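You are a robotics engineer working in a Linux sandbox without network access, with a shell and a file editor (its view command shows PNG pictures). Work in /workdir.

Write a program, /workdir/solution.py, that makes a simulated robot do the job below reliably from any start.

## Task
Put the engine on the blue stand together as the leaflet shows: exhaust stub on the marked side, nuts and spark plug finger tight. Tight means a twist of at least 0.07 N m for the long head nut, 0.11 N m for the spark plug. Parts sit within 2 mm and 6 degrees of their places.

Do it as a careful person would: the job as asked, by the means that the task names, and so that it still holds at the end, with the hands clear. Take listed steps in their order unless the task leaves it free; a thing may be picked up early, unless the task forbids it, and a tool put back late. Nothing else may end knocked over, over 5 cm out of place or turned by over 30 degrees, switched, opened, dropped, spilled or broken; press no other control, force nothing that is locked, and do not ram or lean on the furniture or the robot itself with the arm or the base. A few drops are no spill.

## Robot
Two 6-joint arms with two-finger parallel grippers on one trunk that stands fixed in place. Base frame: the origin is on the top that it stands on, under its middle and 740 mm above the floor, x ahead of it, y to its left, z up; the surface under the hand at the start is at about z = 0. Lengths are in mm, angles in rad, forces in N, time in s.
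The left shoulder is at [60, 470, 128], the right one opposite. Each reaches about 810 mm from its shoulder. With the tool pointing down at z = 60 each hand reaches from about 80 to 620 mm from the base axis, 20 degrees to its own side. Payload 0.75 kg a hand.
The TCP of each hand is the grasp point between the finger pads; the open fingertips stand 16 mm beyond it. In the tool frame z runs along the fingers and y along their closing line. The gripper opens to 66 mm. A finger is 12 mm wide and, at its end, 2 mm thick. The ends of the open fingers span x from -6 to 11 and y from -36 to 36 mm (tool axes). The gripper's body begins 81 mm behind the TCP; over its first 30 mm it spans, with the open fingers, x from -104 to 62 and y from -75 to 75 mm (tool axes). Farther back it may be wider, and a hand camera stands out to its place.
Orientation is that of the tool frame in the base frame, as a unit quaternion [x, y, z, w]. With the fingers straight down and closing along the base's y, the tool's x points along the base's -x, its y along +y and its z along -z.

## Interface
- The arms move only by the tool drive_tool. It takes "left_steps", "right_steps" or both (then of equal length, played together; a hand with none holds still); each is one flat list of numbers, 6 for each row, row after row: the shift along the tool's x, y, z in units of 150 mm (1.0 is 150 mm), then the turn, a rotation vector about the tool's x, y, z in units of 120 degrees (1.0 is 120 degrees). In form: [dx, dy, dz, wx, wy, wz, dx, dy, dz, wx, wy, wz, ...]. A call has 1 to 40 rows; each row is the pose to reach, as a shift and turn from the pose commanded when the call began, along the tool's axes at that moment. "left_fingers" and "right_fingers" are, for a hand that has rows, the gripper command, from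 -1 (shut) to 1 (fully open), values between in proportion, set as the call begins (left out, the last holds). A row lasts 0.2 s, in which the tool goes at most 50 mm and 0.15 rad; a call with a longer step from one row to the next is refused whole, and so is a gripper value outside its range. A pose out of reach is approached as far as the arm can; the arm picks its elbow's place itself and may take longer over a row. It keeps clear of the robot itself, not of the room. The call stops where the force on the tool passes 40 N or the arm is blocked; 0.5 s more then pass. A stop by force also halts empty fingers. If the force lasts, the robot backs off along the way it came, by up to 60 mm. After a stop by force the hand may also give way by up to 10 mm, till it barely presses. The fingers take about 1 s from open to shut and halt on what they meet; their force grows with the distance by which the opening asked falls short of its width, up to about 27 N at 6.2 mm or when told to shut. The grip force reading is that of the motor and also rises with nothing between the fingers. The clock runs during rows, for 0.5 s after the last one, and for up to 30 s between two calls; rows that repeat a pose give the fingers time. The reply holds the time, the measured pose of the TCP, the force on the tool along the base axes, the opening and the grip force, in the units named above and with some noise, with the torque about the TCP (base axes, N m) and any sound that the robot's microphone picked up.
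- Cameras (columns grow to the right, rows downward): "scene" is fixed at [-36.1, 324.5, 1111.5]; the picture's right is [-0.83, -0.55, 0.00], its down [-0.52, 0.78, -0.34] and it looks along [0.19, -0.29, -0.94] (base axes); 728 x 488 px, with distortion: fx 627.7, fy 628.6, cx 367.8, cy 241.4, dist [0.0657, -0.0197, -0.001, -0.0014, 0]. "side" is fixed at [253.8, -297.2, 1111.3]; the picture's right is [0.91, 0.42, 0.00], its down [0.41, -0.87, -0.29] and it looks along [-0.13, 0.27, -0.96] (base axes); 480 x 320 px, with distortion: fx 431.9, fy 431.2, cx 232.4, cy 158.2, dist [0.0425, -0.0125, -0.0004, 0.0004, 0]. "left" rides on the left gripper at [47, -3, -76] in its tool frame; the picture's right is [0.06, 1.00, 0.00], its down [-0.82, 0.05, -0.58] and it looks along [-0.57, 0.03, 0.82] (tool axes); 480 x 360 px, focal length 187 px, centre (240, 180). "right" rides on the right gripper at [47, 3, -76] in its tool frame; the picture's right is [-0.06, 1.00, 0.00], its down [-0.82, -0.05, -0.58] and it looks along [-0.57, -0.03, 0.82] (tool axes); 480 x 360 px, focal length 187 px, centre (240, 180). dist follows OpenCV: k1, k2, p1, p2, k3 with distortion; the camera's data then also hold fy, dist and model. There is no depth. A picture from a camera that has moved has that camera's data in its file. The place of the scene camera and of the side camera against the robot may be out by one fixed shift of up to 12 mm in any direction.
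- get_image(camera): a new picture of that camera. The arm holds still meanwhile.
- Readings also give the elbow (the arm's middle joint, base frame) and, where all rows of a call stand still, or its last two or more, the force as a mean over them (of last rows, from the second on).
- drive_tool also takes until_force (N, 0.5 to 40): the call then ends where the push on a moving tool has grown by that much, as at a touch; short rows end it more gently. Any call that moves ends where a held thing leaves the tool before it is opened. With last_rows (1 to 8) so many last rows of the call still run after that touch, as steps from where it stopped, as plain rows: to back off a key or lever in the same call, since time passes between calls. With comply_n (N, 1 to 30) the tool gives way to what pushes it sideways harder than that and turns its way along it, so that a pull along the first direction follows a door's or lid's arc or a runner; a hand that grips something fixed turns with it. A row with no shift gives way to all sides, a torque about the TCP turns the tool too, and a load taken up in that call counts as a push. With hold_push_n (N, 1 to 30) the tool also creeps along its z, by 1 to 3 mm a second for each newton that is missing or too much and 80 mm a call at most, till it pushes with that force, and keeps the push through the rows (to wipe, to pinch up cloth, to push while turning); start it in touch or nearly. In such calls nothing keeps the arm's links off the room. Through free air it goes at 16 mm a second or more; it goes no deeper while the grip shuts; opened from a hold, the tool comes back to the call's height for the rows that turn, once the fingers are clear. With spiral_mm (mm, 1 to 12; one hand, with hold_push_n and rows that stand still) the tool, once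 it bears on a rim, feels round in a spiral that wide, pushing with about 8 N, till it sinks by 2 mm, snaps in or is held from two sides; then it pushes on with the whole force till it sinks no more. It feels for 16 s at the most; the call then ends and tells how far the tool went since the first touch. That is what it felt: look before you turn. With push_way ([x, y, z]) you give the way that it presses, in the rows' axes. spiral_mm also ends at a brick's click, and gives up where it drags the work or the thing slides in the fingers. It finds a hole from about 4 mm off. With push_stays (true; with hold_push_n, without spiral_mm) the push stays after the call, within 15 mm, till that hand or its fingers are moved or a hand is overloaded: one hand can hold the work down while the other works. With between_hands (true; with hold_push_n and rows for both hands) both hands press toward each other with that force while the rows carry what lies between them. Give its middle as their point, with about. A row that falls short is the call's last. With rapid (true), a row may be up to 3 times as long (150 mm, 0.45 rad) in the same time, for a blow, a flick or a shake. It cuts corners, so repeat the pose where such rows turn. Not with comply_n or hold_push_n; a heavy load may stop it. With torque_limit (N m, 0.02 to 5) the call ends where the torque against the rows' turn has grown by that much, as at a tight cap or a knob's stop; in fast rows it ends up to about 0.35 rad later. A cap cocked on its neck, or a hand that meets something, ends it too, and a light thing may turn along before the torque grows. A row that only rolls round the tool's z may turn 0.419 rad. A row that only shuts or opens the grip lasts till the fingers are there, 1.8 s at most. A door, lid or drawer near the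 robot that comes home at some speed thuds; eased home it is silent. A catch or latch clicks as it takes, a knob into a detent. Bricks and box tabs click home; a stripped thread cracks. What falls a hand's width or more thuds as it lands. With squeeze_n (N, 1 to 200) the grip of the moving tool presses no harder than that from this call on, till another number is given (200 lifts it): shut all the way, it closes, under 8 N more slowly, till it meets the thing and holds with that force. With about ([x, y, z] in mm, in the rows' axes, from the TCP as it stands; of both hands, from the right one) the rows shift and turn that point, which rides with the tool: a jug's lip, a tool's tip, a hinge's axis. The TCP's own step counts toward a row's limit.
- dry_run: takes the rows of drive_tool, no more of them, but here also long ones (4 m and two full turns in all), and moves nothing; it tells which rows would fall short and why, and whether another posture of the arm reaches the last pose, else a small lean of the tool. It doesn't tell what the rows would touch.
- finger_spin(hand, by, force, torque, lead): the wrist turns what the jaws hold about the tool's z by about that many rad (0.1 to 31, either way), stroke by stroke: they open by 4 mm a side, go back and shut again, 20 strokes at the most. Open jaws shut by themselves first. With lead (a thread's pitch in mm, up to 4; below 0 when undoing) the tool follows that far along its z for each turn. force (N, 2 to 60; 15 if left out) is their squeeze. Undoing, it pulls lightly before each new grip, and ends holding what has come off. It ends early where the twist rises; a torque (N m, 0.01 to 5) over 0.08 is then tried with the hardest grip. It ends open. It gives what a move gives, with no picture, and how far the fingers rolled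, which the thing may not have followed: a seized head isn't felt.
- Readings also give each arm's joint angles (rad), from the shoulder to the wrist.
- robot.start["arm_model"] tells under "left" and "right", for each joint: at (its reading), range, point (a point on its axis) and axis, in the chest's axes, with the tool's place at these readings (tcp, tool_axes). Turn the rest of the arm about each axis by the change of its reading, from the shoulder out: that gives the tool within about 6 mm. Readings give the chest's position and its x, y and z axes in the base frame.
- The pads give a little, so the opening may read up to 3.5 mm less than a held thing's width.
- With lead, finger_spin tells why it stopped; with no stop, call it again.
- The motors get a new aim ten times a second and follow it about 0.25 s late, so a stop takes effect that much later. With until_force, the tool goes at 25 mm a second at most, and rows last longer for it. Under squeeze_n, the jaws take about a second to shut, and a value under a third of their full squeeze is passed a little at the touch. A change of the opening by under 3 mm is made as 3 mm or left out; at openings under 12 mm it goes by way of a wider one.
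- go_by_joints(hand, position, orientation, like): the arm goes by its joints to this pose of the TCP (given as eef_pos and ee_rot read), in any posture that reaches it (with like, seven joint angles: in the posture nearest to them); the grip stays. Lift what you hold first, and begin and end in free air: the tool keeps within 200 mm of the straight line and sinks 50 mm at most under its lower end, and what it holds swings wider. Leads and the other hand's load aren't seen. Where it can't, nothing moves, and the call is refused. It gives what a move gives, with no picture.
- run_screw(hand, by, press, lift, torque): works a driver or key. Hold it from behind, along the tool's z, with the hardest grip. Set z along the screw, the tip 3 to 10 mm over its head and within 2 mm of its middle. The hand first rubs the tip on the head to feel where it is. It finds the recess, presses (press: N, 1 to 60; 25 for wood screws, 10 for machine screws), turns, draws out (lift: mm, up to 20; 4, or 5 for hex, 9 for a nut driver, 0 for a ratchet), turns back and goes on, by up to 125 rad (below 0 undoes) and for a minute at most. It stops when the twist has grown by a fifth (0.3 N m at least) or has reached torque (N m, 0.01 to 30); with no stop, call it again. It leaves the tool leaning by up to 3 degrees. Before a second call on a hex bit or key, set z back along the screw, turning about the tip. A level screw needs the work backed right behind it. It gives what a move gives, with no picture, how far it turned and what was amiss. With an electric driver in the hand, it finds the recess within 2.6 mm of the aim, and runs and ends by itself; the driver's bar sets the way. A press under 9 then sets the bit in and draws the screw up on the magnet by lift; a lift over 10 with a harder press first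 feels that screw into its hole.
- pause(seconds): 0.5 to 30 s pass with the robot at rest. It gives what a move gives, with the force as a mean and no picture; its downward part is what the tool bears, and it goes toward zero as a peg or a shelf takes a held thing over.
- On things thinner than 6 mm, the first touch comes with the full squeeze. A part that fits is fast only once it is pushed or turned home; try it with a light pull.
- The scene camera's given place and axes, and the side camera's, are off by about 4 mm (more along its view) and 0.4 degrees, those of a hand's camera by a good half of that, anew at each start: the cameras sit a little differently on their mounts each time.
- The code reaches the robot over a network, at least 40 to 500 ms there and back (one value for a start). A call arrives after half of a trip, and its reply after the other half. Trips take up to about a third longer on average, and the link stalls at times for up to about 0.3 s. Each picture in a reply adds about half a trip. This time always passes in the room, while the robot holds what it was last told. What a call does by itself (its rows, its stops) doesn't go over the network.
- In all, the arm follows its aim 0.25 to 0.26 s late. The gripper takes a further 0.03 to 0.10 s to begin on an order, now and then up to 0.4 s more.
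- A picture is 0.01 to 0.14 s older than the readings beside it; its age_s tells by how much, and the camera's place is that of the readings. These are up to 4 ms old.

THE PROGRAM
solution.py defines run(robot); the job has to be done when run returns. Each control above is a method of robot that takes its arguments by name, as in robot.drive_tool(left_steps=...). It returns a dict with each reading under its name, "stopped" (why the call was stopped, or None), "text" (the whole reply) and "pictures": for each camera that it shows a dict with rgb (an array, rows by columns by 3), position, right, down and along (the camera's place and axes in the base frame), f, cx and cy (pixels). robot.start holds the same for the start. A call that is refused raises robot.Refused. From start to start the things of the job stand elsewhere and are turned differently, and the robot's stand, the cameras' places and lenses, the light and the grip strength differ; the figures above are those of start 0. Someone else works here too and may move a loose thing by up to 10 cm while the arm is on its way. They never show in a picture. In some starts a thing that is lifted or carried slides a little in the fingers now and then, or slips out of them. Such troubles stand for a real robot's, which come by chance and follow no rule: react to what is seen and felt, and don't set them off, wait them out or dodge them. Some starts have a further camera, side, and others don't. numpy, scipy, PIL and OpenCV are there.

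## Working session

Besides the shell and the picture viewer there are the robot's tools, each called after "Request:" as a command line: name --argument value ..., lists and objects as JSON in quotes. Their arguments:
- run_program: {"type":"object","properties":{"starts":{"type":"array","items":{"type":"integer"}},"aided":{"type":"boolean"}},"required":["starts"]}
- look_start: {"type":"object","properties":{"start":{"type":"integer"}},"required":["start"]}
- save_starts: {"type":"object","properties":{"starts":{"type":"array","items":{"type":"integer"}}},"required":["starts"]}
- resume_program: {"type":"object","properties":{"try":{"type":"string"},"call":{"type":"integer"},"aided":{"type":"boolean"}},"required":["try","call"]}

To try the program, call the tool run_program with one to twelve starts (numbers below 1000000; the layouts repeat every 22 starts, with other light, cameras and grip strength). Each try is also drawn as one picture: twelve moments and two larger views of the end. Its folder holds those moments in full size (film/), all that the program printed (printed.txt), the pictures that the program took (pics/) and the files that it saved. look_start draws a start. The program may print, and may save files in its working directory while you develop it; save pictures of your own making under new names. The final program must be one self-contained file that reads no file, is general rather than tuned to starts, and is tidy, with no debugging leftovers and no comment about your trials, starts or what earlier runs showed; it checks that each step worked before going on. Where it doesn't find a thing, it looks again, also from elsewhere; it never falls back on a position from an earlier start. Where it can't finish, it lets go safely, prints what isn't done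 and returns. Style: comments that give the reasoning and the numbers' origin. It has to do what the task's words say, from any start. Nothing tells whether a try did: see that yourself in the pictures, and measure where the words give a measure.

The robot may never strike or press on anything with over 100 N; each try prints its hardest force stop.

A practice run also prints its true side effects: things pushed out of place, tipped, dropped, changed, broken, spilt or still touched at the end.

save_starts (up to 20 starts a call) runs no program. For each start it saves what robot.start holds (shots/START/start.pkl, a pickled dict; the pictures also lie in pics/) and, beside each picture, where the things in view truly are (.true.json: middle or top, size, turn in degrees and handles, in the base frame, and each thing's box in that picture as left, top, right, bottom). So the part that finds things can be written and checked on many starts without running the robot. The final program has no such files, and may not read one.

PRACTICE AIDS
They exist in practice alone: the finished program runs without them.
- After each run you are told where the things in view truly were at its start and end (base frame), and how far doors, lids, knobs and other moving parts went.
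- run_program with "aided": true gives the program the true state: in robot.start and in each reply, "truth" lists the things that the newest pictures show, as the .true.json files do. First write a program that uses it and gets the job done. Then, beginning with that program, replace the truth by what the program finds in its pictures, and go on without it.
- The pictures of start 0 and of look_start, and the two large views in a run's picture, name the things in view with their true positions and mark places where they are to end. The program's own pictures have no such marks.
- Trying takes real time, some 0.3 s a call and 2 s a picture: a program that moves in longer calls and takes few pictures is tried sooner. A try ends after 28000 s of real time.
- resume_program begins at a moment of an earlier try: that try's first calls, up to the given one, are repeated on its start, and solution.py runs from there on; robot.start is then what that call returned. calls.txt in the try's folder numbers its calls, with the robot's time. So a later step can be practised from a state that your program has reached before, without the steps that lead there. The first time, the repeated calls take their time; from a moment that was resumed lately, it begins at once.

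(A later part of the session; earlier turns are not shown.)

```bash
cd /workdir; cat src/30_view.py src/40_arm.py
```

```text
# ------------------------------------------------------------------ pictures

def sample(image, uv):
    uv = uv.astype(np.float32)
    return cv2.remap(image, uv[..., 0], uv[..., 1], cv2.INTER_LINEAR, borderMode=cv2.BORDER_REPLICATE)


class View:
    """One picture, and the fitting of shapes to its edges."""

    def __init__(self, picture):
        self.rgb = picture['rgb']
        self.focal = np.array([picture['f'], picture.get('fy', picture['f'])], float)
        self.centre = np.array([picture['cx'], picture['cy']], float) - .5
        self.dist = np.array(picture.get('dist', np.zeros(5)), float)
        axes = np.array([picture[k] for k in ('right', 'down', 'along')], float).T
        self.place = pose(picture['position'], Rotation.from_matrix(axes).as_matrix())
        # Dividing by the picture's mean level makes the edge thresholds hold in any light.
        self.image = cv2.GaussianBlur(self.rgb.astype(np.float32), (0, 0), .6)
        self.image *= 100 / max(30., float(np.mean(self.image)))
        self.size = np.array(self.rgb.shape[1::-1])

    def hues(self):
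        """The logarithms of red over green and of green over blue, which shade doesn't change."""
        level = np.log(cv2.GaussianBlur(self.rgb.astype(np.float32), (0, 0), .8) + 8)
        return level[..., 0] - level[..., 1], level[..., 1] - level[..., 2]

    def brass(self):
        """1 on brass and right beside it, 0 elsewhere. This measure reads 0.45 on nuts and dowels, 0.13 on the wood."""
        red, yellow = self.hues
        return cv2.dilate(np.clip((yellow - .5 * abs(red) - .13) / .11, 0, 1), np.ones((5, 5)))

    def project(self, points):
        xy = points[:, :2] / np.maximum(points[:, 2:], 1.)
        if self.dist.any():
            k1, k2, p1, p2, k3 = self.dist
            x, y = xy.T
            r2 = np.minimum(x * x + y * y, 1.5)
            k = 1 + r2 * (k1 + r2 * (k2 + r2 * k3))
            xy = np.c_[x * k + 2 * p1 * x * y + p2 * (r2 + 2 * x * x),
                       y * k + p1 * (r2 + 2 * y * y) + 2 * p2 * x * y]
        return xy * self.focal + self.centre

    def sight(self, shape, T, covers=(), border=3):
        """The edge points of a shape at T (camera frame) that should show."""
        e = shape.edges
        P = e[:, :3].copy()
        rods = e[:, 6] != 0
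        to_eye = inv(T)[:2, 3] - P[rods, :2]
        far = np.linalg.norm(to_eye, axis=1, keepdims=True)
        r = e[rods, 6:7]
        cos = np.minimum(abs(r) / far, 1.)
        P[rods, :2] += (abs(r) * cos * to_eye + r * np.sqrt(1 - cos ** 2) * to_eye[:, ::-1] * [-1, 1]) / far
        X = apply(T, P)
        uv = self.project(X)
        along = self.project(X + .05 * e[:, 3:6] @ T[:3, :3].T) - uv
        # An edge that runs toward the camera has no direction in the picture.
        length = np.linalg.norm(along, axis=1)
        true_length = length * X[:, 2] / (.05 * self.focal[0])
        keep = (X[:, 2] > 15) & (uv > border).all(1) & (uv < self.size - 1 - border).all(1) & (true_length > .15)
        # Covers are taken a little too large, but what lies right on one still shows.
        nearer = X[keep] * (1 - 2 / X[keep, 2:])
        keep[keep] = ~hidden(X[keep], shape.placed(T)) & ~hidden(nearer, covers, -.7)
        normal = np.c_[along[keep, 1], -along[keep, 0]] / length[keep, None]
        return P[keep], uv[keep], normal, e[keep, 7], e[keep, 8] * np.minimum(1., true_length[keep])

    def _strength(self, uv, normal, sign, offsets):
        """How sharply the colour changes across each edge, at offsets along its normal."""
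        line = uv[:, None] + normal[:, None] * np.r_[offsets[0] - .5, offsets, offsets[-1] + .5][None, :, None]
        side = (normal[:, ::-1] * [-1, 1])[:, None]
        profile = sum(sample(self.image, line + k * side) for k in (-1, 0, 1)) / 3
        step = profile[:, 2:] - profile[:, :-2]
        grey = step.mean(2)
        colour = np.linalg.norm(step - grey[..., None], axis=2)
        grey = np.where(grey * sign[:, None] < 0, 0, grey)
        return np.sqrt(grey ** 2 + 2 * colour ** 2)

    def match(self, uv, normal, sign, reach, brass):
        """Offset of the likeliest edge from each point, and how much it is worth (0 to 1)."""
        offsets = np.arange(-math.ceil(2 * reach) - 1, math.ceil(2 * reach) + 2) / 2
        g = self._strength(uv, normal, sign, offsets)
        mid = g[:, 1:-1]
        peak = (mid >= g[:, :-2]) & (mid > g[:, 2:])
        if brass:
            peak = peak * sample(self.brass, uv[:, None] + normal[:, None] * offsets[None, 1:-1, None])
        merit = peak * mid / (mid + 12) * np.exp(-(offsets[1:-1] / reach) ** 2)
        k, i = merit.argmax(1) + 1, np.arange(len(g))
        a, b, c = g[i, k - 1], g[i, k], g[i, k + 1]
        offset = offsets[k] + .25 * np.clip((a - c) / np.minimum(a - 2 * b + c, -1e-6), -1, 1)
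        return offset, peak[i, k - 1] * b ** 2 / (b ** 2 + 25)

    def refine(self, shape, T, prior, root, covers=(), reaches=(3, 3, 2, 2, 1.5, 1.5)):
        """Fit T to the edges, held near prior.

        root @ untwist(inv(prior) @ T) is the departure in standard deviations.
        Gives the pose, the share of edge points that were found, and the
        information matrix of a twist in the shape's frame.
        """
        share, info = 0., root.T @ root
        for reach in reaches:
            P, uv, normal, sign, weight = self.sight(shape, T, covers)
            if len(P) < 8:
                return T, 0., info
            offset, worth = self.match(uv, normal, sign, reach, shape.brass)
            J = np.stack([((self.project(apply(T @ twist(d), P)) - uv) * normal).sum(1) / 1e-4
                          for d in np.eye(6) * 1e-4], 1)
            away, step = root @ untwist(inv(prior) @ T), np.zeros(6)
            for _ in range(4):
                miss = offset - J @ step
                # 1 px for each point: neighbours err alike, so they don't average down fully.
                w = weight * worth / (1 + (miss / (.3 * reach)) ** 2) ** 2
                info = J.T @ (w[:, None] * J) + root.T @ root
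                step = np.linalg.solve(info, J.T @ (w * offset) - root.T @ away)
            T = T @ twist(step)
            share = float((weight * worth * np.exp(-(miss / .8) ** 2)).sum() / weight.sum())
        return T, share, info

    def slopes(self):
        """For 16 directions, a map (0 to 1) of edges that get brighter that way; then 8 for either way."""
        gx, gy = (cv2.Sobel(self.image, cv2.CV_32F, *d, scale=.125) for d in ((1, 0), (0, 1)))
        mx, my = gx.mean(2), gy.mean(2)
        cx, cy = gx - mx[..., None], gy - my[..., None]
        total = mx ** 2 + my ** 2 + 2 * (cx ** 2 + cy ** 2).sum(2) + 1e-6
        maps = []
        for a in np.arange(16) * math.pi / 8:
            c, s = math.cos(a), math.sin(a)
            part = np.maximum(mx * c + my * s, 0) ** 2 + 2 * ((cx * c + cy * s) ** 2).sum(2)
            maps.append((part / total) ** 3 * part / (part + 40))
        maps += [np.maximum(maps[k], maps[k + 8]) for k in range(8)]
        # Taking off the local mean keeps busy places from matching everything.
        return [cv2.GaussianBlur(m, (0, 0), .8) - .7 * cv2.GaussianBlur(m, (0, 0), 5) for m in maps]

    def search(self, shape, T, reach, covers=(), most=350):
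        """Slide the shape's outline up to reach px over the picture: best score and slide."""
        P, uv, normal, sign, weight = self.sight(shape, T, covers, border=-reach // 2)
        if len(P) < 8:
            return -1., np.zeros(2)
        pick = np.linspace(0, len(P) - 1, min(most, len(P))).astype(int)
        angle = np.round(np.arctan2(normal[:, 1], normal[:, 0]) * 8 / math.pi).astype(int)
        layer = np.where(sign == 0, 16 + angle % 8, (angle + 8 * (sign < 0)) % 16)
        n = 2 * reach + 1
        total = np.zeros((n, n), np.float32)
        for i in pick:
            u, v = np.round(uv[i]).astype(int) - reach
            window = np.s_[max(v, 0):max(v + n, 0), max(u, 0):max(u + n, 0)]
            patch = self.slopes[layer[i]][window] * (self.brass[window] if shape.brass else 1)
            total[max(-v, 0):max(-v, 0) + patch.shape[0], max(-u, 0):max(-u, 0) + patch.shape[1]] += weight[i] * patch
        v, u = np.unravel_index(total.argmax(), total.shape)
        return float(total[v, u] / weight[pick].sum()), np.array([u - reach, v - reach])

    def find(self, shape, prior, cov, covers):
        """As refine(), but first searching as far as cov lets the shape stray in the picture."""
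        root = np.linalg.cholesky(np.linalg.inv(cov)).T
        P, uv = self.sight(shape, prior, covers, border=-30)[:2]
        if len(P) < 8:
            return prior, 0., root.T @ root
        ways = np.linalg.inv(root)
        moves = np.stack([self.project(apply(prior @ twist(way * 1e-3), P)) - uv for way in ways.T], 2) / 1e-3
        stray = math.sqrt((moves ** 2).sum() / len(P) / 2)
        starts = [prior]
        if stray > 1.2:
            # search() covers slides; the three strongest other changes of the outline are tried in steps of 2 px.
            slide = np.linalg.pinv(moves.mean(0))
            warps = (moves - moves.mean(0)) @ (np.eye(6) - slide @ moves.mean(0))
            _, sizes, axes = np.linalg.svd(warps.reshape(-1, 6) / math.sqrt(len(P)), full_matrices=False)
            counts = np.minimum((4, 2, 1), np.round(2.2 * sizes[:3] / 2)).astype(int)
            tries = []
            for amounts in itertools.product(*(np.arange(-n, n + 1) * 2.2 / (n + .5) for n in counts)):
                step = amounts @ axes[:3]
                score, by = self.search(shape, prior @ twist(ways @ step), int(min(60, 3 + 3 * stray)), covers)
                tries.append((score, step + slide @ by))
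            for _, step in sorted(tries, key=lambda t: -t[0])[:4]:
                for _ in range(2):
                    step = step + slide @ self.search(shape, prior @ twist(ways @ step), 5, covers)[1]
                starts.append(prior @ twist(ways @ step))
        reaches = (4, 3, 3, 2, 2, 1.5, 1.5) if stray > 1.2 else (3, 2, 2, 1.5, 1.5)
        fits = [self.refine(shape, T, prior, root, covers, reaches) for T in starts]
        # A fit that lies many standard deviations off has to be that much clearer to count.
        fits = [(T, share - .003 * np.sum((root @ untwist(inv(prior) @ T)) ** 2), info) for T, share, info in fits]
        return max(fits, key=lambda fit: fit[1])

    def on_level(self, place, uv, z):
        """Where the ray through a pixel meets the level z, for the camera at place."""
        ray = place[:3, :3] @ np.r_[(uv - self.centre) / self.focal, 1]
        return place[:3, 3] + ray * (z - place[2, 3]) / min(ray[2], -1e-3)

    def sweep(self, place, shape, z, yaws, area, covers):
        """The likeliest poses, best first, of a shape that stands on the level z within area (x, y ranges)."""
        back, middle = inv(place), shape.edges[:, :3].mean(0)
        sparse = Shape(brass=shape.brass).join(shape)
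        sparse.edges = shape.edges[::1 + len(shape.edges) // 260]
        radius = np.linalg.norm(shape.edges[:, :2] - middle[:2], axis=1).mean()

        def slid(T, reach, covers=()):
            score, by = self.search(sparse, back @ T, reach, covers)
            uv = self.project(apply(back @ T, [middle]))[0]
            return score, pose(self.on_level(place, uv + by, z + middle[2]) - self.on_level(place, uv, z + middle[2])) @ T

        tries = []
        for uv in itertools.product(*(range(0, n + 30, 60) for n in self.size)):
            spot = self.on_level(place, np.array(uv), z + middle[2])
            if all(lo - 50 < v < hi + 50 for v, (lo, hi) in zip(spot, area)):
                # Neighbouring turns differ by about 4 px at the outline.
                step = np.clip(math.degrees(4 * apply(back, spot)[2] / self.focal[0] / radius), 3, 15)
                for yaw in np.arange(*yaws, step):
                    tries.append((*slid(upright(*spot[:2], z, yaw) @ shift(*-middle[:2]), 32), step))
        found = []
        for _, T, step in sorted(tries, key=lambda t: -t[0])[:14]:
            turns = [T @ shift(*middle) @ turn('z', step * k / 4) @ shift(*-middle) for k in range(-2, 3)]
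            T = back @ max((slid(t, 6) for t in turns), key=lambda t: t[0])[1]
            # The whole shape counts, so that a scrap of it in view can't pass for a find.
            T, share, _ = self.refine(shape, T, T, np.diag(1 / spread((10, 10, 3), (.3, .3, 5))), covers)
            seen = len(self.sight(shape, T, covers)[0]) / max(1, len(self.sight(shape, T, border=-10000)[0]))
            found.append((share * min(1., .3 + seen), place @ T))
        return sorted(found, key=lambda f: -f[0])


# ------------------------------------------------------------------ the arms
# Link sizes and joint ranges are those of robot.start["arm_model"].

SIDES = {'left': -1, 'right': 1}
DOWN = turn('y', 180)
UPPER_ARM, FOREARM, HAND = math.hypot(60, 300), 300., 200.
ELBOW_BEND = math.degrees(math.atan2(60, 300))
# The robot won't swing an arm past 76.3 degrees toward its mast. The other limits leave room for the
# lead against friction and keep off the stretched elbow and the straight wrist.
LOWEST = np.array([-60, -95, 22, -170, 10, -173])
HIGHEST = np.array([75.6, 66, 174, 170, 124.5, 173])


def links(side, q):
    """Elbow and tool frames at the joint angles q."""
    s = SIDES[side]
    elbow = shift(60, -470 * s, 128) @ turn('z', s * q[0]) @ turn('y', q[1]) @ shift(60, 0, 300) @ turn('y', q[2] - 90)
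    wrist = elbow @ shift(FOREARM) @ turn('x', s * q[3]) @ turn('y', q[4]) @ turn('x', s * q[5])
    return elbow, wrist @ shift(HAND) @ turn('y', 90)


def joints(side, T):
    """The joint angles for a tool pose, elbow up; out of reach they give a stretched elbow."""
    s = SIDES[side]
    w = T[:3, 3] - HAND * T[:3, 2] - (60, -470 * s, 128)
    bend = math.acos(np.clip((w @ w - UPPER_ARM ** 2 - FOREARM ** 2) / (2 * UPPER_ARM * FOREARM), -1, 1))
    rise = math.atan2(math.hypot(w[0], w[1]), w[2]) - math.atan2(FOREARM * math.sin(bend), UPPER_ARM + FOREARM * math.cos(bend))
    swing, rise, bend = np.degrees([math.atan2(w[1], w[0]), rise, bend])
    M = (turn('z', swing) @ turn('y', rise + bend - 90)).T[:3, :3] @ (T @ turn('y', -90))[:3, :3]
    wrist = np.degrees([s * math.atan2(M[1, 0], -M[2, 0]), math.acos(np.clip(M[0, 0], -1, 1)), s * math.atan2(M[0, 1], M[0, 2])])
    return np.r_[s * swing, rise - ELBOW_BEND, bend + ELBOW_BEND, wrist]


def slack(q):
    """Degrees to the nearest limit."""
    return float(min((q - LOWEST).min(), (HIGHEST - q).min()))


def paced(side, path, mm=34., degrees=5.7):
    """A path of joint angles cut into rows of even length, without its start."""
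    path = np.vstack([np.linspace(a, b, 2 + int(abs(b - a).max() / 3), endpoint=False) for a, b in zip(path, path[1:])] + [path[-1]])
    tools = [links(side, q)[1] for q in path]
    rows = np.cumsum([0] + [max(np.divide(gap(a, b), (mm, degrees))) + 1e-9 for a, b in zip(tools, tools[1:])])
    marks = np.linspace(0, rows[-1], 1 + math.ceil(rows[-1]))[1:]
    return np.stack([np.interp(marks, rows, joint) for joint in path.T], 1)


def burden(q):
    """Shoulder and elbow sag and rub in step with the levers of what they carry; 1 at middle reach."""
    upper, fore = np.radians([q[1], q[1] + q[2]])
    reach = 60 * math.cos(upper) + 300 * math.sin(upper) + FOREARM * math.sin(fore)
    return np.array([1, max(.4, (reach + 40) / 370), max(.5, math.sin(fore)), 1, 1, 1])


class Arm:
    """One arm as its motors know it.

    A joint comes to rest at its aim, plus a sag, less its friction in the way
    that it last moved. Both are learned from each move and added to the aim.
    """

    # How the joints scatter about that from call to call (degrees), from stepping them to and fro.
    SCATTER = np.array([.1, .12, .16, .15, .17, .17])

    def __init__(self, robot, side):
        self.robot, self.side = robot, side
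        self.read(robot.start)
        self.sag = np.array([0, .95, .6, 0, 0, 0])
        self.friction = np.array([.3, .5, .42, .12, .1, .25])
        self.doubt = np.tile(np.diag([.2, .1]) ** 2, (6, 1, 1))
        self.way, self.unsure = np.zeros(6), False
        self.aim = self.aim_for(self.q)

    def read(self, reply):
        def get(name):
            return reply[self.side + '_' + name]
        self.reply, self.stopped = reply, reply['stopped']
        tool = pose(get('eef_pos'), Rotation.from_quat(get('ee_rot')).as_matrix())
        self.q, self.width, self.force = joints(self.side, tool), get('grip_width'), np.array(get('contact_force'))
        self.twist = float(tool[:3, 2] @ get('torque'))

    def aim_for(self, q):
        return q - burden(q) * (self.sag - self.friction * self.way)

    def send(self, aims, **options):
        """Drive through the aims, 20 rows a call so that no turn nears half a circle."""
        aims = np.vstack([paced(self.side, step, 45, 8) for step in zip([self.aim, *aims], aims)])
        for k in range(0, len(aims), 20):
            back = inv(links(self.side, self.aim)[1])
            rows = [untwist(back @ links(self.side, a)[1]) / spread(150, 120) for a in aims[k:k + 20]]
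            self.read(self.robot.drive_tool(**{self.side + '_steps': np.ravel(rows).tolist()}, **options))
            self.aim = aims[k:k + 20][-1]
            if self.stopped:
                self.way, self.unsure = np.zeros(6), True
                self.aim = self.aim_for(self.q)
                return False
        return True

    def drive(self, rows, dwell=1, free=True, **options):
        """Follow rows of joint readings; free says that nothing is expected to hold the arm back."""
        start, passed, aims = self.q, self.q, []
        for row in rows:
            # A joint changes its way once it has to go back by more than the readings' grain.
            moves = abs(row - passed) > .05
            self.way = np.where(moves, np.sign(row - passed), self.way)
            passed = np.where(moves, row, passed)
            aims.append(self.aim_for(row))
        done = self.send(np.array(aims + aims[-1:] * dwell), **options)
        if done and free and self.unsure:
            # A stop has moved the robot's own aim; free again, the joints tell where it lies.
            self.aim, self.unsure = self.aim_for(self.q), False
            self.doubt += np.diag([.15, 0]) ** 2
        elif done and free:
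            self.learn(rows[-1], abs(rows[-1] - start).max())
        return done

    def learn(self, goal, travel):
        """A Kalman step for each joint; sag and friction change with the posture."""
        self.doubt += np.diag([.04 ** 2 + min(.15, .005 * travel) ** 2, min(.04, .002 * travel) ** 2])
        # Near the stretched elbow, half a millimetre of reach is a large turn of three joints.
        stretch = np.array([0, .06, .12, 0, .06, 0]) / math.sin(math.radians(goal[2] - ELBOW_BEND) / 2)
        for j, scale in enumerate(burden(goal)):
            h = scale * np.array([1, -self.way[j]])
            gain = self.doubt[j] @ h / (h @ self.doubt[j] @ h + self.SCATTER[j] ** 2 + stretch[j] ** 2)
            step = gain * np.clip(self.q[j] - goal[j], -1, 1)
            self.sag[j] += step[0]
            self.friction[j] = np.clip(self.friction[j] + step[1], 0, 1.2)
            self.doubt[j] -= np.outer(gain, h @ self.doubt[j])

    def fingers(self, width, relax=False):
        """The command runs from -1 (shut) to 1 (66 mm).

        With relax, the joints drop their lead against friction, which would make them creep when shaken.
        """
        if relax:
            self.way = np.zeros(6)
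        self.send([self.aim_for(self.q) if relax else self.aim], **{self.side + '_fingers': float(np.clip(width / 33 - 1, -1, 1))})

    def roll(self, degrees, pace=23., **options):
        """Turn the tool about its own z with the last joint alone, which may go 24 degrees a row."""
        steps = np.linspace(0, degrees, 1 + math.ceil(abs(degrees) / pace))[1:]
        rows = [(0, 0, 0, 0, 0, step / 120) for step in [*steps, degrees]]
        before, sign = self.q[5], SIDES[self.side]
        self.read(self.robot.drive_tool(**{self.side + '_steps': np.ravel(rows).tolist()}, **options))
        self.way[5] = 0 if self.stopped else np.sign(degrees) * sign
        self.aim = np.r_[self.aim[:5], self.q[5] if self.stopped else self.aim[5] + degrees * sign]
        return (self.q[5] - before) * sign
```

```bash
cd /workdir; cat src/50_world.py src/60_hand.py
```

```text
# ------------------------------------------------------------------ what is where

# The hand cameras in the tool frame: the mean of their given places over many pictures.
MOUNTS = {'left': twist([47.2, -2.8, -75.85, -.4896, -.4626, 1.4591]),
          'right': twist([47.2, 2.8, -75.85, -.4684, -.4975, 1.5748])}
# How far the joints stray from reading + offset (degrees): what a fit of many hand pictures leaves over.
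PLAY = np.array([.06, .08, .08, .15, .15, .15])


def kind(name):
    return name.rstrip(' 0123456789')


class World:
    """One Kalman filter over all that is uncertain, fed with pictures.

    The readings miss the hand by several degrees, but by nearly constant
    offsets of the joints. So the filter holds these offsets, a small play that
    changes as the arm moves, the cameras' mounts, and the pose of each thing
    on what carries it: the bench, another thing or a hand.
    """

    def __init__(self, arms):
        self.arms = arms
        self.parent, self.value, self.slot = {}, {}, {}
        self.cov = np.zeros((0, 0))
        self.last_q = {side: arm.q for side, arm in arms.items()}
        for side in arms:
            self.put(side + ' offset', None, np.zeros(6), [.6, .6, .6, 2.6, 2.6, 2.6])
            self.put(side + ' play', None, np.zeros(6), PLAY)
            self.put(side + ' camera', side, MOUNTS[side], spread((1.2, 1.2, 4), .25))

    def put(self, name, parent, value, sigma):
        """Start an estimate anew."""
        if name not in self.slot:
            self.slot[name] = slice(len(self.cov), len(self.cov) + 6)
            self.cov = np.pad(self.cov, (0, 6))
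        self.parent[name], self.value[name] = parent, value
        self.cov[self.slot[name]] = self.cov[:, self.slot[name]] = 0
        self.loosen(name, sigma)

    def loosen(self, name, sigma):
        self.cov[self.slot[name], self.slot[name]] += np.diag(np.square(sigma))

    def hand_over(self, name, parent, sigma):
        self.put(name, parent, inv(self.where(parent)) @ self.where(name), sigma)

    def forget(self, name):
        self.parent[name] = None

    def follow(self):
        """The play is renewed within about 15 degrees of a joint's travel."""
        for side, arm in self.arms.items():
            keep, s = math.exp(-.02 - abs(arm.q - self.last_q[side]).max() / 15), self.slot[side + ' play']
            self.value[side + ' play'] = self.value[side + ' play'] * keep
            self.cov[s] *= keep
            self.cov[:, s] *= keep
            self.loosen(side + ' play', PLAY * math.sqrt(1 - keep ** 2))
            self.last_q[side] = arm.q

    def error(self, side):
        return self.value[side + ' offset'] + self.value[side + ' play']

    def where(self, name):
        if name == 'bench':
            return np.eye(4)
        if name in SIDES:
            return links(name, self.arms[name].q + self.error(name))[1]
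        return self.where(self.parent[name]) @ self.value[name]

    def reading_for(self, side, T):
        """What the joints read when the tool truly is at T."""
        return joints(side, T) - self.error(side)

    def chain(self, name):
        if name in SIDES:
            return [name + ' offset', name + ' play']
        return [] if name == 'bench' else [name] + self.chain(self.parent[name])

    def known(self, name):
        return name == 'bench' or name in SIDES or bool(name) and self.known(self.parent.get(name))

    def things(self):
        return [name for name in self.parent if kind(name) in SHAPES and self.known(name)]

    def carried_by(self, name):
        return [n for n, parent in self.parent.items() if parent == name and kind(n) in SHAPES]

    def shape(self, name, others=()):
        """The shape of a thing or gripper in its own frame, joined with some that it carries."""
        own = gripper_shape(self.arms[name].width) if name in SIDES else SHAPES[kind(name)]
        whole = Shape(brass=own.brass).join(own)
        for other in others:
            whole.join(SHAPES[kind(other)], self.value[other])
        return whole

    def covers(self, camera, skip):
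        """The solids that may hide something, in the camera's frame."""
        back = inv(self.where(camera))
        solids = robot_shape().placed(back)
        for name in set(self.things() + list(SIDES)) - set(skip):
            solids += self.shape(name).placed(back @ self.where(name))
        return solids

    def nudge(self, name, step):
        old = self.value[name]
        self.value[name] = old + step if old.ndim == 1 else old @ twist(step)
        return old

    def expect(self, camera, name):
        """A thing's pose in a camera, and its derivative by the filter's state."""
        T = inv(self.where(camera)) @ self.where(name)
        H = np.zeros((6, len(self.cov)))
        for key in set(self.chain(camera)) ^ set(self.chain(name)):
            for k, step in enumerate(np.eye(6) * 1e-5):
                old = self.nudge(key, step)
                H[:, self.slot[key].start + k] = untwist(inv(T) @ inv(self.where(camera)) @ self.where(name)) / 1e-5
                self.value[key] = old
        return T, H

    def see(self, view, camera, name, others=(), least=.4):
        """Look for a thing (as one with others) where it should be, and take in what shows.

        Gives the share of its edges that were found; under least, nothing is taken in.
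        """
        shape, covers = self.shape(name, others), self.covers(camera, [name, *others])
        prior, H = self.expect(camera, name)
        # The last term stands for the errors of the shape itself, which more pictures don't remove.
        cov = H @ self.cov @ H.T + np.diag(spread(.1, .1) ** 2)
        T, share, info = view.find(shape, prior, cov, covers)
        if share >= least:
            gain = self.cov @ H.T @ np.linalg.inv(cov)
            step = gain @ untwist(inv(prior) @ T)
            for key, s in self.slot.items():
                self.nudge(key, step[s])
            self.cov -= gain @ (cov - np.linalg.inv(info)) @ gain.T
            self.cov = (self.cov + self.cov.T) / 2
        return share


# The bench stands in a corner of the room, and the robot may stand at its very end: keep 10 mm off the
# nearest that the walls can then be.
RIGHT_WALL, BACK_WALL = -590., 570.


class Room:
    """The room for one arm to move in, as the world is believed to be now."""

    def __init__(self, world, side, width, skip=(), laden=True):
        self.world, self.side = world, side
        self.hand = camera_shape().join(gripper_shape(width))
        held = world.carried_by(side)
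        for name in held if laden else ():
            self.hand.join(SHAPES[kind(name)], world.value[name])
        self.hand_solids = stacked(self.hand.solids)
        scene = Shape().join(robot_shape())
        for name in set(world.things() + list(SIDES)) - {side, *held, *skip}:
            scene.join(world.shape(name), world.where(name))
        self.solids, self.skin = stacked(scene.solids), scene.skin

    def around(self, T):
        """Clearance of the gripper, and what it holds, at the true tool pose T."""
        middle = apply(T, (0, 0, -80))
        solids = self.solids[(self.solids @ np.r_[middle, 1]).max(1) < 200]
        near = self.skin[np.linalg.norm(self.skin - middle, axis=1) < 200]
        own = apply(T, self.hand.skin)
        walls = min(own[:, 2].min(), own[:, 1].min() - RIGHT_WALL, BACK_WALL - own[:, 0].max())
        return min(walls, distance(own, solids), distance(apply(inv(T), near), self.hand_solids))

    def at(self, q):
        """Clearance of the hand, the forearm (30 mm from its axis) and the upper arm's knee (25 mm) at joint readings q."""
        q = q + self.world.error(self.side)
        elbow, tool = links(self.side, q)
        forearm = apply(elbow, np.linspace((0, 0, 0), (FOREARM, 0, 0), 10))
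        knee = apply(elbow @ turn('y', 90 - q[2]), (-60, 0, 0))
        return min(self.around(tool), distance(forearm, self.solids) - 30, knee[1] - 25 - RIGHT_WALL)

    def route(self, a, b, margin=22.):
        """Rows from a to b that keep the margin (near the ends, what can be had there), or None.

        Straight lines in joint angles never pass a limit. Detours lift the arm at shoulder or elbow.
        """
        ends = [(links(self.side, q)[1], self.at(q)) for q in (a, b)]

        def clear(path):
            for q in paced(self.side, path, 14, 5):
                T = links(self.side, q)[1]
                if self.at(q) < min([margin] + [.6 * room - .5 + .1 * gap(T, end)[0] for end, room in ends]):
                    return False
            return True

        def lifted(q, mm):
            up = joints(self.side, shift(0, 0, mm) @ links(self.side, q)[1])
            return np.clip(up if slack(up) > 0 else q - np.array([0, mm / 8, 0, 0, 0, 0]), LOWEST, HIGHEST)

        chance = np.random.default_rng(0)
        paths = [[a, b]] + [[a, lifted(a, i), lifted(b, j), b] for i in (0, 40, 100, 180, 280) for j in (0, 40, 100, 180, 280)]
        for _ in range(150):
            up, down = lifted(a, chance.uniform(0, 150)), lifted(b, chance.uniform(0, 150))
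            between = (up + down) / 2 + chance.normal((-10, -10, -10, 0, 0, 0), (15, 15, 15, 15, 15, 40))
            paths.append([a, up, np.clip(between, LOWEST, HIGHEST), down, b])
        paths.sort(key=lambda path: np.abs(np.diff(path, axis=0) * (2, 2, 2, 1, 1, 1)).max(1).sum())
        return next((paced(self.side, path) for path in paths if clear(path)), None)


# ------------------------------------------------------------------ a hand and its camera

class Trouble(Exception):
    """Something went wrong that a new attempt may mend."""


class Lost(Trouble):
    """A thing isn't where it was believed to be."""

    def __init__(self, name):
        super().__init__(f'the {kind(name)} is not where it was')
        self.name = name


class Hand:
    """Moves one arm by true poses, as the world's filter knows them."""

    def __init__(self, world, side):
        self.world, self.side, self.arm = world, side, world.arms[side]
        self.camera, self.home = side + ' camera', self.arm.q
        self.view = View(self.arm.robot.start['pictures'][side])
        world.see(self.view, self.camera, side)

    def tool(self):
        return self.world.where(self.side)

    def reading(self, T):
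        return self.world.reading_for(self.side, T)

    def room(self, width=None, **options):
        return Room(self.world, self.side, self.arm.width if width is None else width, **options)

    def snap(self):
        self.world.follow()
        self.view = View(self.arm.robot.get_image(camera=self.side)['pictures'][self.side])
        self.world.see(self.view, self.camera, self.side, least=.6)

    def see(self, name, others=(), **options):
        return self.world.see(self.view, self.camera, name, others, **options)

    def look(self, *names):
        """Take a picture and find these things in it, in turn; gives their shares."""
        self.snap()
        return [self.see(name) for name in names]

    def travel(self, q, **options):
        rows = self.room(**options).route(self.arm.q, q)
        if rows is None:
            raise Trouble(f'no free way for the {self.side} arm')
        if not self.arm.drive(rows):
            raise Trouble(f'the {self.side} arm was stopped: {self.arm.stopped}')

    def go(self, T, **options):
        self.travel(self.reading(T), **options)

    def follow(self, poses, **options):
        rows = np.array([self.reading(T) for T in poses])
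        return self.arm.drive(np.clip(rows, LOWEST - .5, HIGHEST + .5), **options)

    def slide(self, T, pace=10., **options):
        """Along a straight line, pace mm a row."""
        start = self.tool()
        step = untwist(inv(start) @ T)
        n = math.ceil(max(np.divide(gap(start, T), (pace, 4.))) + 1e-6)
        return self.follow([start @ twist(step * k / n) for k in range(1, n + 1)], **options)

    def sink(self, T, heights, **options):
        """Straight down the line over T; the first row puts the tool on that line."""
        return self.follow([shift(0, 0, h) @ T for h in heights], **options)

    def lift(self, mm, **options):
        return self.slide(shift(0, 0, mm) @ self.tool(), **options)

    def back_off(self):
        """Rise until the hand is 25 mm clear of everything, or as far as the arm reaches."""
        room = self.room()
        for mm in range(0, 130, 10):
            q = self.reading(shift(0, 0, mm) @ self.tool())
            if room.at(q) > 25 or slack(self.reading(shift(0, 0, mm + 10) @ self.tool())) < 0:
                break
        if mm:
            self.lift(mm, free=False)

    def away(self):
        return abs(self.arm.q - self.home).max() > 5

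    def go_home(self):
        if self.away():
            self.travel(self.home)

    def shows(self, T, name, place, covers):
        """How much of a thing at place the camera would see from the tool pose T (0 to 1)."""
        seen = inv(T @ self.world.value[self.camera]) @ place
        shape = SHAPES[kind(name)]
        return self.view.sight(shape, seen, covers)[4].sum() / shape.edges[:, 8].sum()

    def viewpoints(self, point, far, tilts=(-45, -30, -15, 0, 15)):
        """Joint readings, nearest first, that put a point into the picture's free upper half, far mm off."""
        room, found = self.room(), []
        ahead = apply(self.world.value[self.camera], np.array([0, -.45, .89]) * far)
        for yaw, tilt in itertools.product(range(0, 360, 20), tilts):
            q = self.reading(upright(*point, yaw) @ turn('y', tilt) @ DOWN @ shift(*-ahead))
            if slack(q) > 2 and room.at(q) > (far - 100) / 3:
                found.append(q)
        return sorted(found, key=lambda q: abs(q - self.arm.q).max())

    def best_views(self, name):
        """Joint readings from which the most of a thing shows, each well apart from the better ones."""
        world, place, picked = self.world, self.world.where(name), []
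        mount, solids = world.value[self.camera], world.covers('bench', [name, self.side])
        fingers = gripper_shape(self.arm.width).placed(inv(mount))

        def shown(q):
            T = links(self.side, q + world.error(self.side))[1]
            return self.shows(T, name, place, fingers + [planes @ T @ mount for planes in solids]) - abs(q - self.arm.q).max() / 2000

        for q in sorted(self.viewpoints(place[:3, 3], 190), key=shown, reverse=True):
            if all(abs(q - other).max() > 30 for other in picked):
                picked.append(q)
        return picked
```

```bash
cd /workdir; cat src/70_grips.py src/75_scout.py
```

```text
# ------------------------------------------------------------------ grips

@dataclasses.dataclass
class Grip:
    """How a part is pinched. The tool may tilt about the closing line without spoiling the pinch."""
    spot: tuple                    # the middle of the pinch, in the part's frame turned by one of the yaws
    width: float
    yaws: range                    # of the closing line, from the part's y
    period: int                    # the part fits its place again after this turn
    spare: float = 10.             # the fingers open this much wider
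    pad: tuple = (4.2, 0, 12)      # the point of the pads that meets the spot: 4 mm in from the tips
    tilts: range = range(-45, 41, 5)
    fuss: float = 1 / 60           # the merit that each degree of tilt costs
    press: float = 11.             # how far the soft arm may be sent past a touch: about 1 N for each mm

    def holds(self):
        """The tool's possible poses in the part's frame."""
        for yaw, flip, tilt in itertools.product(self.yaws, (0, 180) if self.spot[1] else (0,), self.tilts):
            yield turn('z', yaw) @ shift(*self.spot) @ turn('z', flip) @ turn('y', tilt) @ DOWN @ shift(*np.negative(self.pad))


# Gaskets, cylinder and head are about as wide as the open jaws or wider, so one finger goes into their
# middle hole. A fingertip just fits the head's plug hole, if it stands nearly upright.
GRIPS = {
    'dowel': [Grip((0, 0, 9), 9.4, range(0, 360, 15), 15)],
    'base gasket': [Grip((0, 28.05, .5), 7.9, range(90, 360, 180), 90, press=6)],
    'cylinder': [Grip((0, 33, 70), 26, range(0, 360, 180), 360, spare=12)],
    'head gasket': [Grip((0, 26.25, .5), 11.5, range(90, 360, 180), 90, press=6)],
    'head': [Grip((0, (side + 4.4) / 2, 21), side - 4.4, range(yaw, 360, 180), 180, spare=7,
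                  tilts=range(-25, 11, 5), fuss=1 / 10, press=8) for side, yaw in ((35, 90), (46, 0))],
    'washer': [Grip((0, 0, 1), 14.1, range(0, 360, 15), 15)],
    'nut': [Grip((0, 0, 12), 11, range(30, 360, 60), 15)],
    # On the plug, the jaws shut narrowest along the line of its visible corners.
    'plug': [Grip((0, 0, 27), 20.8, range(0, 360, 60), 15, tilts=range(-55, 46, 5))],
}


@dataclasses.dataclass(eq=False)
class Seat:
    """Where a kind of part belongs on some base; the heights count from that place."""
    kind: str
    base: str
    place: np.ndarray
    hover: float    # where it can be carried in
    entry: float    # where it first meets the base
    loose: float    # where it stays when let go: a threaded part stands on its first thread


def seat_at(part, x, y, z, meets=STUD_TOP, yaw=0, loose=0.):
    return Seat(part, 'crankcase', upright(x, y, z, yaw), max(STUD_TOP, meets) + 18 - z, meets - z, loose)


GASKET = 1.25
CYLINDER_TOP = GASKET - SPIGOT + CYLINDER_HEIGHT
HEAD_TOP = CYLINDER_TOP + GASKET + HEAD_HEIGHT
# The leaflet's steps 2 to 9. Turned by -90 degrees, the cylinder has its stub over the mark,
# and the head's fins run as in the view from above. STUDS goes crosswise.
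STEPS = [[seat_at('dowel', x, y, -6.5) for x, y in DOWEL_STUDS],
         [seat_at('base gasket', 0, 0, 0)],
         [seat_at('cylinder', 0, 0, GASKET - SPIGOT, STUD_TOP - SPIGOT, -90)],
         [seat_at('head gasket', 0, 0, CYLINDER_TOP)],
         [seat_at('head', 0, 0, CYLINDER_TOP + GASKET, yaw=-90)],
         [seat_at('washer', x, y, HEAD_TOP) for x, y in STUDS],
         [seat_at('nut', x, y, HEAD_TOP + 2, loose=5.5) for x, y in STUDS],
         [seat_at('plug', 0, 0, HEAD_TOP - 12, HEAD_TOP - 1.5, loose=6.2)]]


@dataclasses.dataclass
class Plan:
    name: str
    hand: Hand
    grip: Grip
    hold: np.ndarray    # the tool in the part's frame
    seat: Seat
    place: np.ndarray   # the part in the frame of the seat's base
    drop: float         # the height at which it has to be let go
    merit: float


class Planner:
    """Weighs the ways in which one hand can bring a part to a seat with one grip."""

    def __init__(self, hand, name, seat, grip):
        self.hand, self.name, self.seat, self.grip = hand, name, seat, grip
        self.engine = hand.world.where('crankcase')
        self.room = hand.room(grip.width + grip.spare, skip=[name, *SIDES], laden=False)
        self.fingers = gripper_shape(grip.width).placed(inv(hand.world.value[hand.camera]))
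        self.weighed = {}

    def ease(self, T, heights):
        """At most 1: the least of the joints' slack and the clearance along a rise, each by its due."""
        qs = [self.hand.reading(shift(0, 0, h) @ T) for h in heights]
        worst = min(1., min(map(slack, qs)) / 3)
        return worst if worst < 0 else min(worst, min(map(self.room.at, qs)) / 3 - .3)

    def placing(self, T):
        """Merit and drop, if the tool were at T with the part seated."""
        seat, drop = self.seat, self.seat.entry - 4
        merit = self.ease(T, (seat.hover, seat.entry, drop))
        if merit <= 0:
            return -math.inf, 0
        while drop > seat.loose and self.ease(T, [max(seat.loose, drop - 2)]) > .25:
            drop = max(seat.loose, drop - 2)
        over = shift(0, 0, seat.entry) @ T
        # A nearly stretched arm holds its height poorly.
        bent = min(1.5, (self.hand.reading(over)[2] - 22) / 25)
        return merit + bent + self.hand.shows(over, 'crankcase', self.engine, self.fingers) - drop / 50, drop

    def onward(self, hold, merit=0.):
        """The plans for a part that is held so."""
        for spin in range(0, 360, self.grip.period):
            place = self.seat.place @ turn('z', spin)
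            T = self.engine @ place @ hold
            key = T.round(1).tobytes()
            if key not in self.weighed:
                self.weighed[key] = self.placing(T)
            more, drop = self.weighed[key]
            if more > -math.inf:
                yield Plan(self.name, self.hand, self.grip, hold, self.seat, place, drop, merit + more)

    def plans(self):
        part = self.hand.world.where(self.name)
        for hold in self.grip.holds():
            taking = self.ease(part @ hold, (0, 15, 45, 80))
            if taking > 0:
                yield from self.onward(hold, taking - lean(part @ hold @ DOWN) * self.grip.fuss)


# ------------------------------------------------------------------ finding things

BENCH = ((-50, 560), (-560, 560))
# For each thing that stands on the bench: the level of its origin, the turns to try (the others
# follow if these fail, or are ruled out by symmetry), and the share of its edges that has to be
# found, which lies over what other things and shadows reach.
STANDING = {'crankcase': (DECK, (-45, 45), .5), 'board': (0, (-180, 180), .5), 'rest': (0, (-180, 0), .6),
            'cylinder': (0, (-180, 0), .6), 'head': (0, (-180, 0), .48), 'leaflet': (0, (-135, -45), .6)}


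class Scout:
    """Finds the things on the bench, and finds them again when they have been moved."""

    def __init__(self, robot, world, hands):
        self.robot, self.world, self.hands = robot, world, hands
        self.fixed = [name for name in robot.start['pictures'] if name not in SIDES]
        self.shares = {}
        for base, load in (('board', ON_BOARD), ('rest', ON_REST)):
            for k, (part, T) in enumerate(load):
                world.put(f'{part} {k}' if base == 'board' else part, base, T, spread((.5, .5, .2), (.3, .3, 2)))

    def load(self, name):
        return [] if name == 'crankcase' else self.world.carried_by(name)

    def spot(self, name, camera, view, area, yaws):
        """Sweep one picture for a thing, and enter it in the world if it is there."""
        world, (z, _, sure) = self.world, STANDING[name]
        finds = view.sweep(world.where(camera), world.shape(name, self.load(name)), z, yaws, area, world.covers(camera, [name]))
        for share, T in finds:
            print('   spot', name, camera, round(share, 2), T[:3, 3].round(), round(heading(T)))
            if share < sure:
                break
            if all(lo < v < hi for v, (lo, hi) in zip(T[:2, 3], area)):
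                world.put(name, 'bench', upright(*T[:2, 3], z, heading(T)), spread((15, 15, .5), (.2, .2, 3)))
                if name == 'rest' and self.green('base gasket', camera, view) < self.green('head gasket', camera, view):
                    world.nudge(name, spread(0, (0, 0, 180)))
                self.shares = {key: old for key, old in self.shares.items() if key[1] != name}
                return True
        return False

    def green(self, gasket, camera, view):
        """The rest looks the same both ways round, but the base gasket is green and the other copper."""
        band = [(a * x, b * y, .5) for x, y in ((28, 13), (13, 28)) for a in (1, -1) for b in (1, -1)]
        rgb = sample(view.image, view.project(apply(inv(self.world.where(camera)) @ self.world.where(gasket), band))[None])[0]
        return np.median(rgb[:, 1] - rgb[:, 0])

    def compare(self, views):
        """Fit all things in the fixed cameras' views; what shows far worse than before has been moved."""
        for (camera, view), name in itertools.product(views, STANDING):
            if self.world.known(name) and self.world.parent[name] == 'bench':
                share = self.world.see(view, camera, name, self.load(name), least=.5)
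                before = self.shares.setdefault((camera, name), share)
                if before > .55 and share < .6 * before and name != 'crankcase':
                    raise Lost(name)

    def overview(self):
        for hand in self.hands.values():
            hand.go_home()
        return [(name + ' camera', View(self.robot.get_image(camera=name)['pictures'][name])) for name in self.fixed]

    def tour(self, area):
        """Views of a hand camera from high over the area, its middle first."""
        middle = np.mean(area, 1)
        spots = [middle + np.multiply(way, np.ptp(area, axis=1)) / 3 for way in ((0, 0), (0, 1), (0, -1), (1, 0), (-1, 0))]
        for x, y in spots:
            hand = self.hands['left' if y > 0 else 'right']
            self.hands['right' if y > 0 else 'left'].go_home()
            # With the fingertips at 280 mm the hand passes over all things, even unknown ones.
            high = [q for q in hand.viewpoints((x, y, 0), 430) if links(hand.side, q)[1][2, 3] > 296]
            if high:
                hand.travel(high[0])
                hand.snap()
                yield hand.camera, hand.view

    def search(self, name, area=BENCH):
        """Look anew, with the fixed cameras and then from the hands."""
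        self.world.forget(name)
        views = self.overview()
        for camera, view in itertools.chain(views, self.tour(area)):
            if self.spot(name, camera, view, area, STANDING[name][1] if name in ('rest', 'cylinder', 'head') else (-180, 180)):
                return self.compare(views)
        raise Lost(name)

    def survey(self):
        pictures = self.robot.start['pictures']
        views = [(name + ' camera', View(pictures[name])) for name in self.fixed]
        for camera, view in views:
            self.world.put(camera, 'bench', view.place, spread(8, .4))
        near = [(hand.camera, hand.view) for hand in self.hands.values()]
        for name, (_, yaws, _) in STANDING.items():
            # From afar, the leaflet's four plain edges are easily taken for the room's.
            any(self.spot(name, camera, view, BENCH, yaws) for camera, view in (near + views if name == 'leaflet' else views + near))
        self.compare(views)

    def calibrate(self, hand):
        """Look at the crankcase from several sides, each time from nearer, to learn the joints' offsets."""
        used, shares = [hand.home], []
        for far in (260, 200, 170, 220, 190):
            spots = hand.viewpoints(apply(self.world.where('crankcase'), (0, 0, 50)), far)
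            if spots:
                used.append(max(spots, key=lambda q: min(50, min(abs(q - u)[3:].max() for u in used)) - .1 * abs(q - hand.arm.q).max()))
                hand.travel(used[-1])
                shares += hand.look('crankcase')
            if sum(share > .5 for share in shares) == 3:
                return
        raise Lost('crankcase')
```

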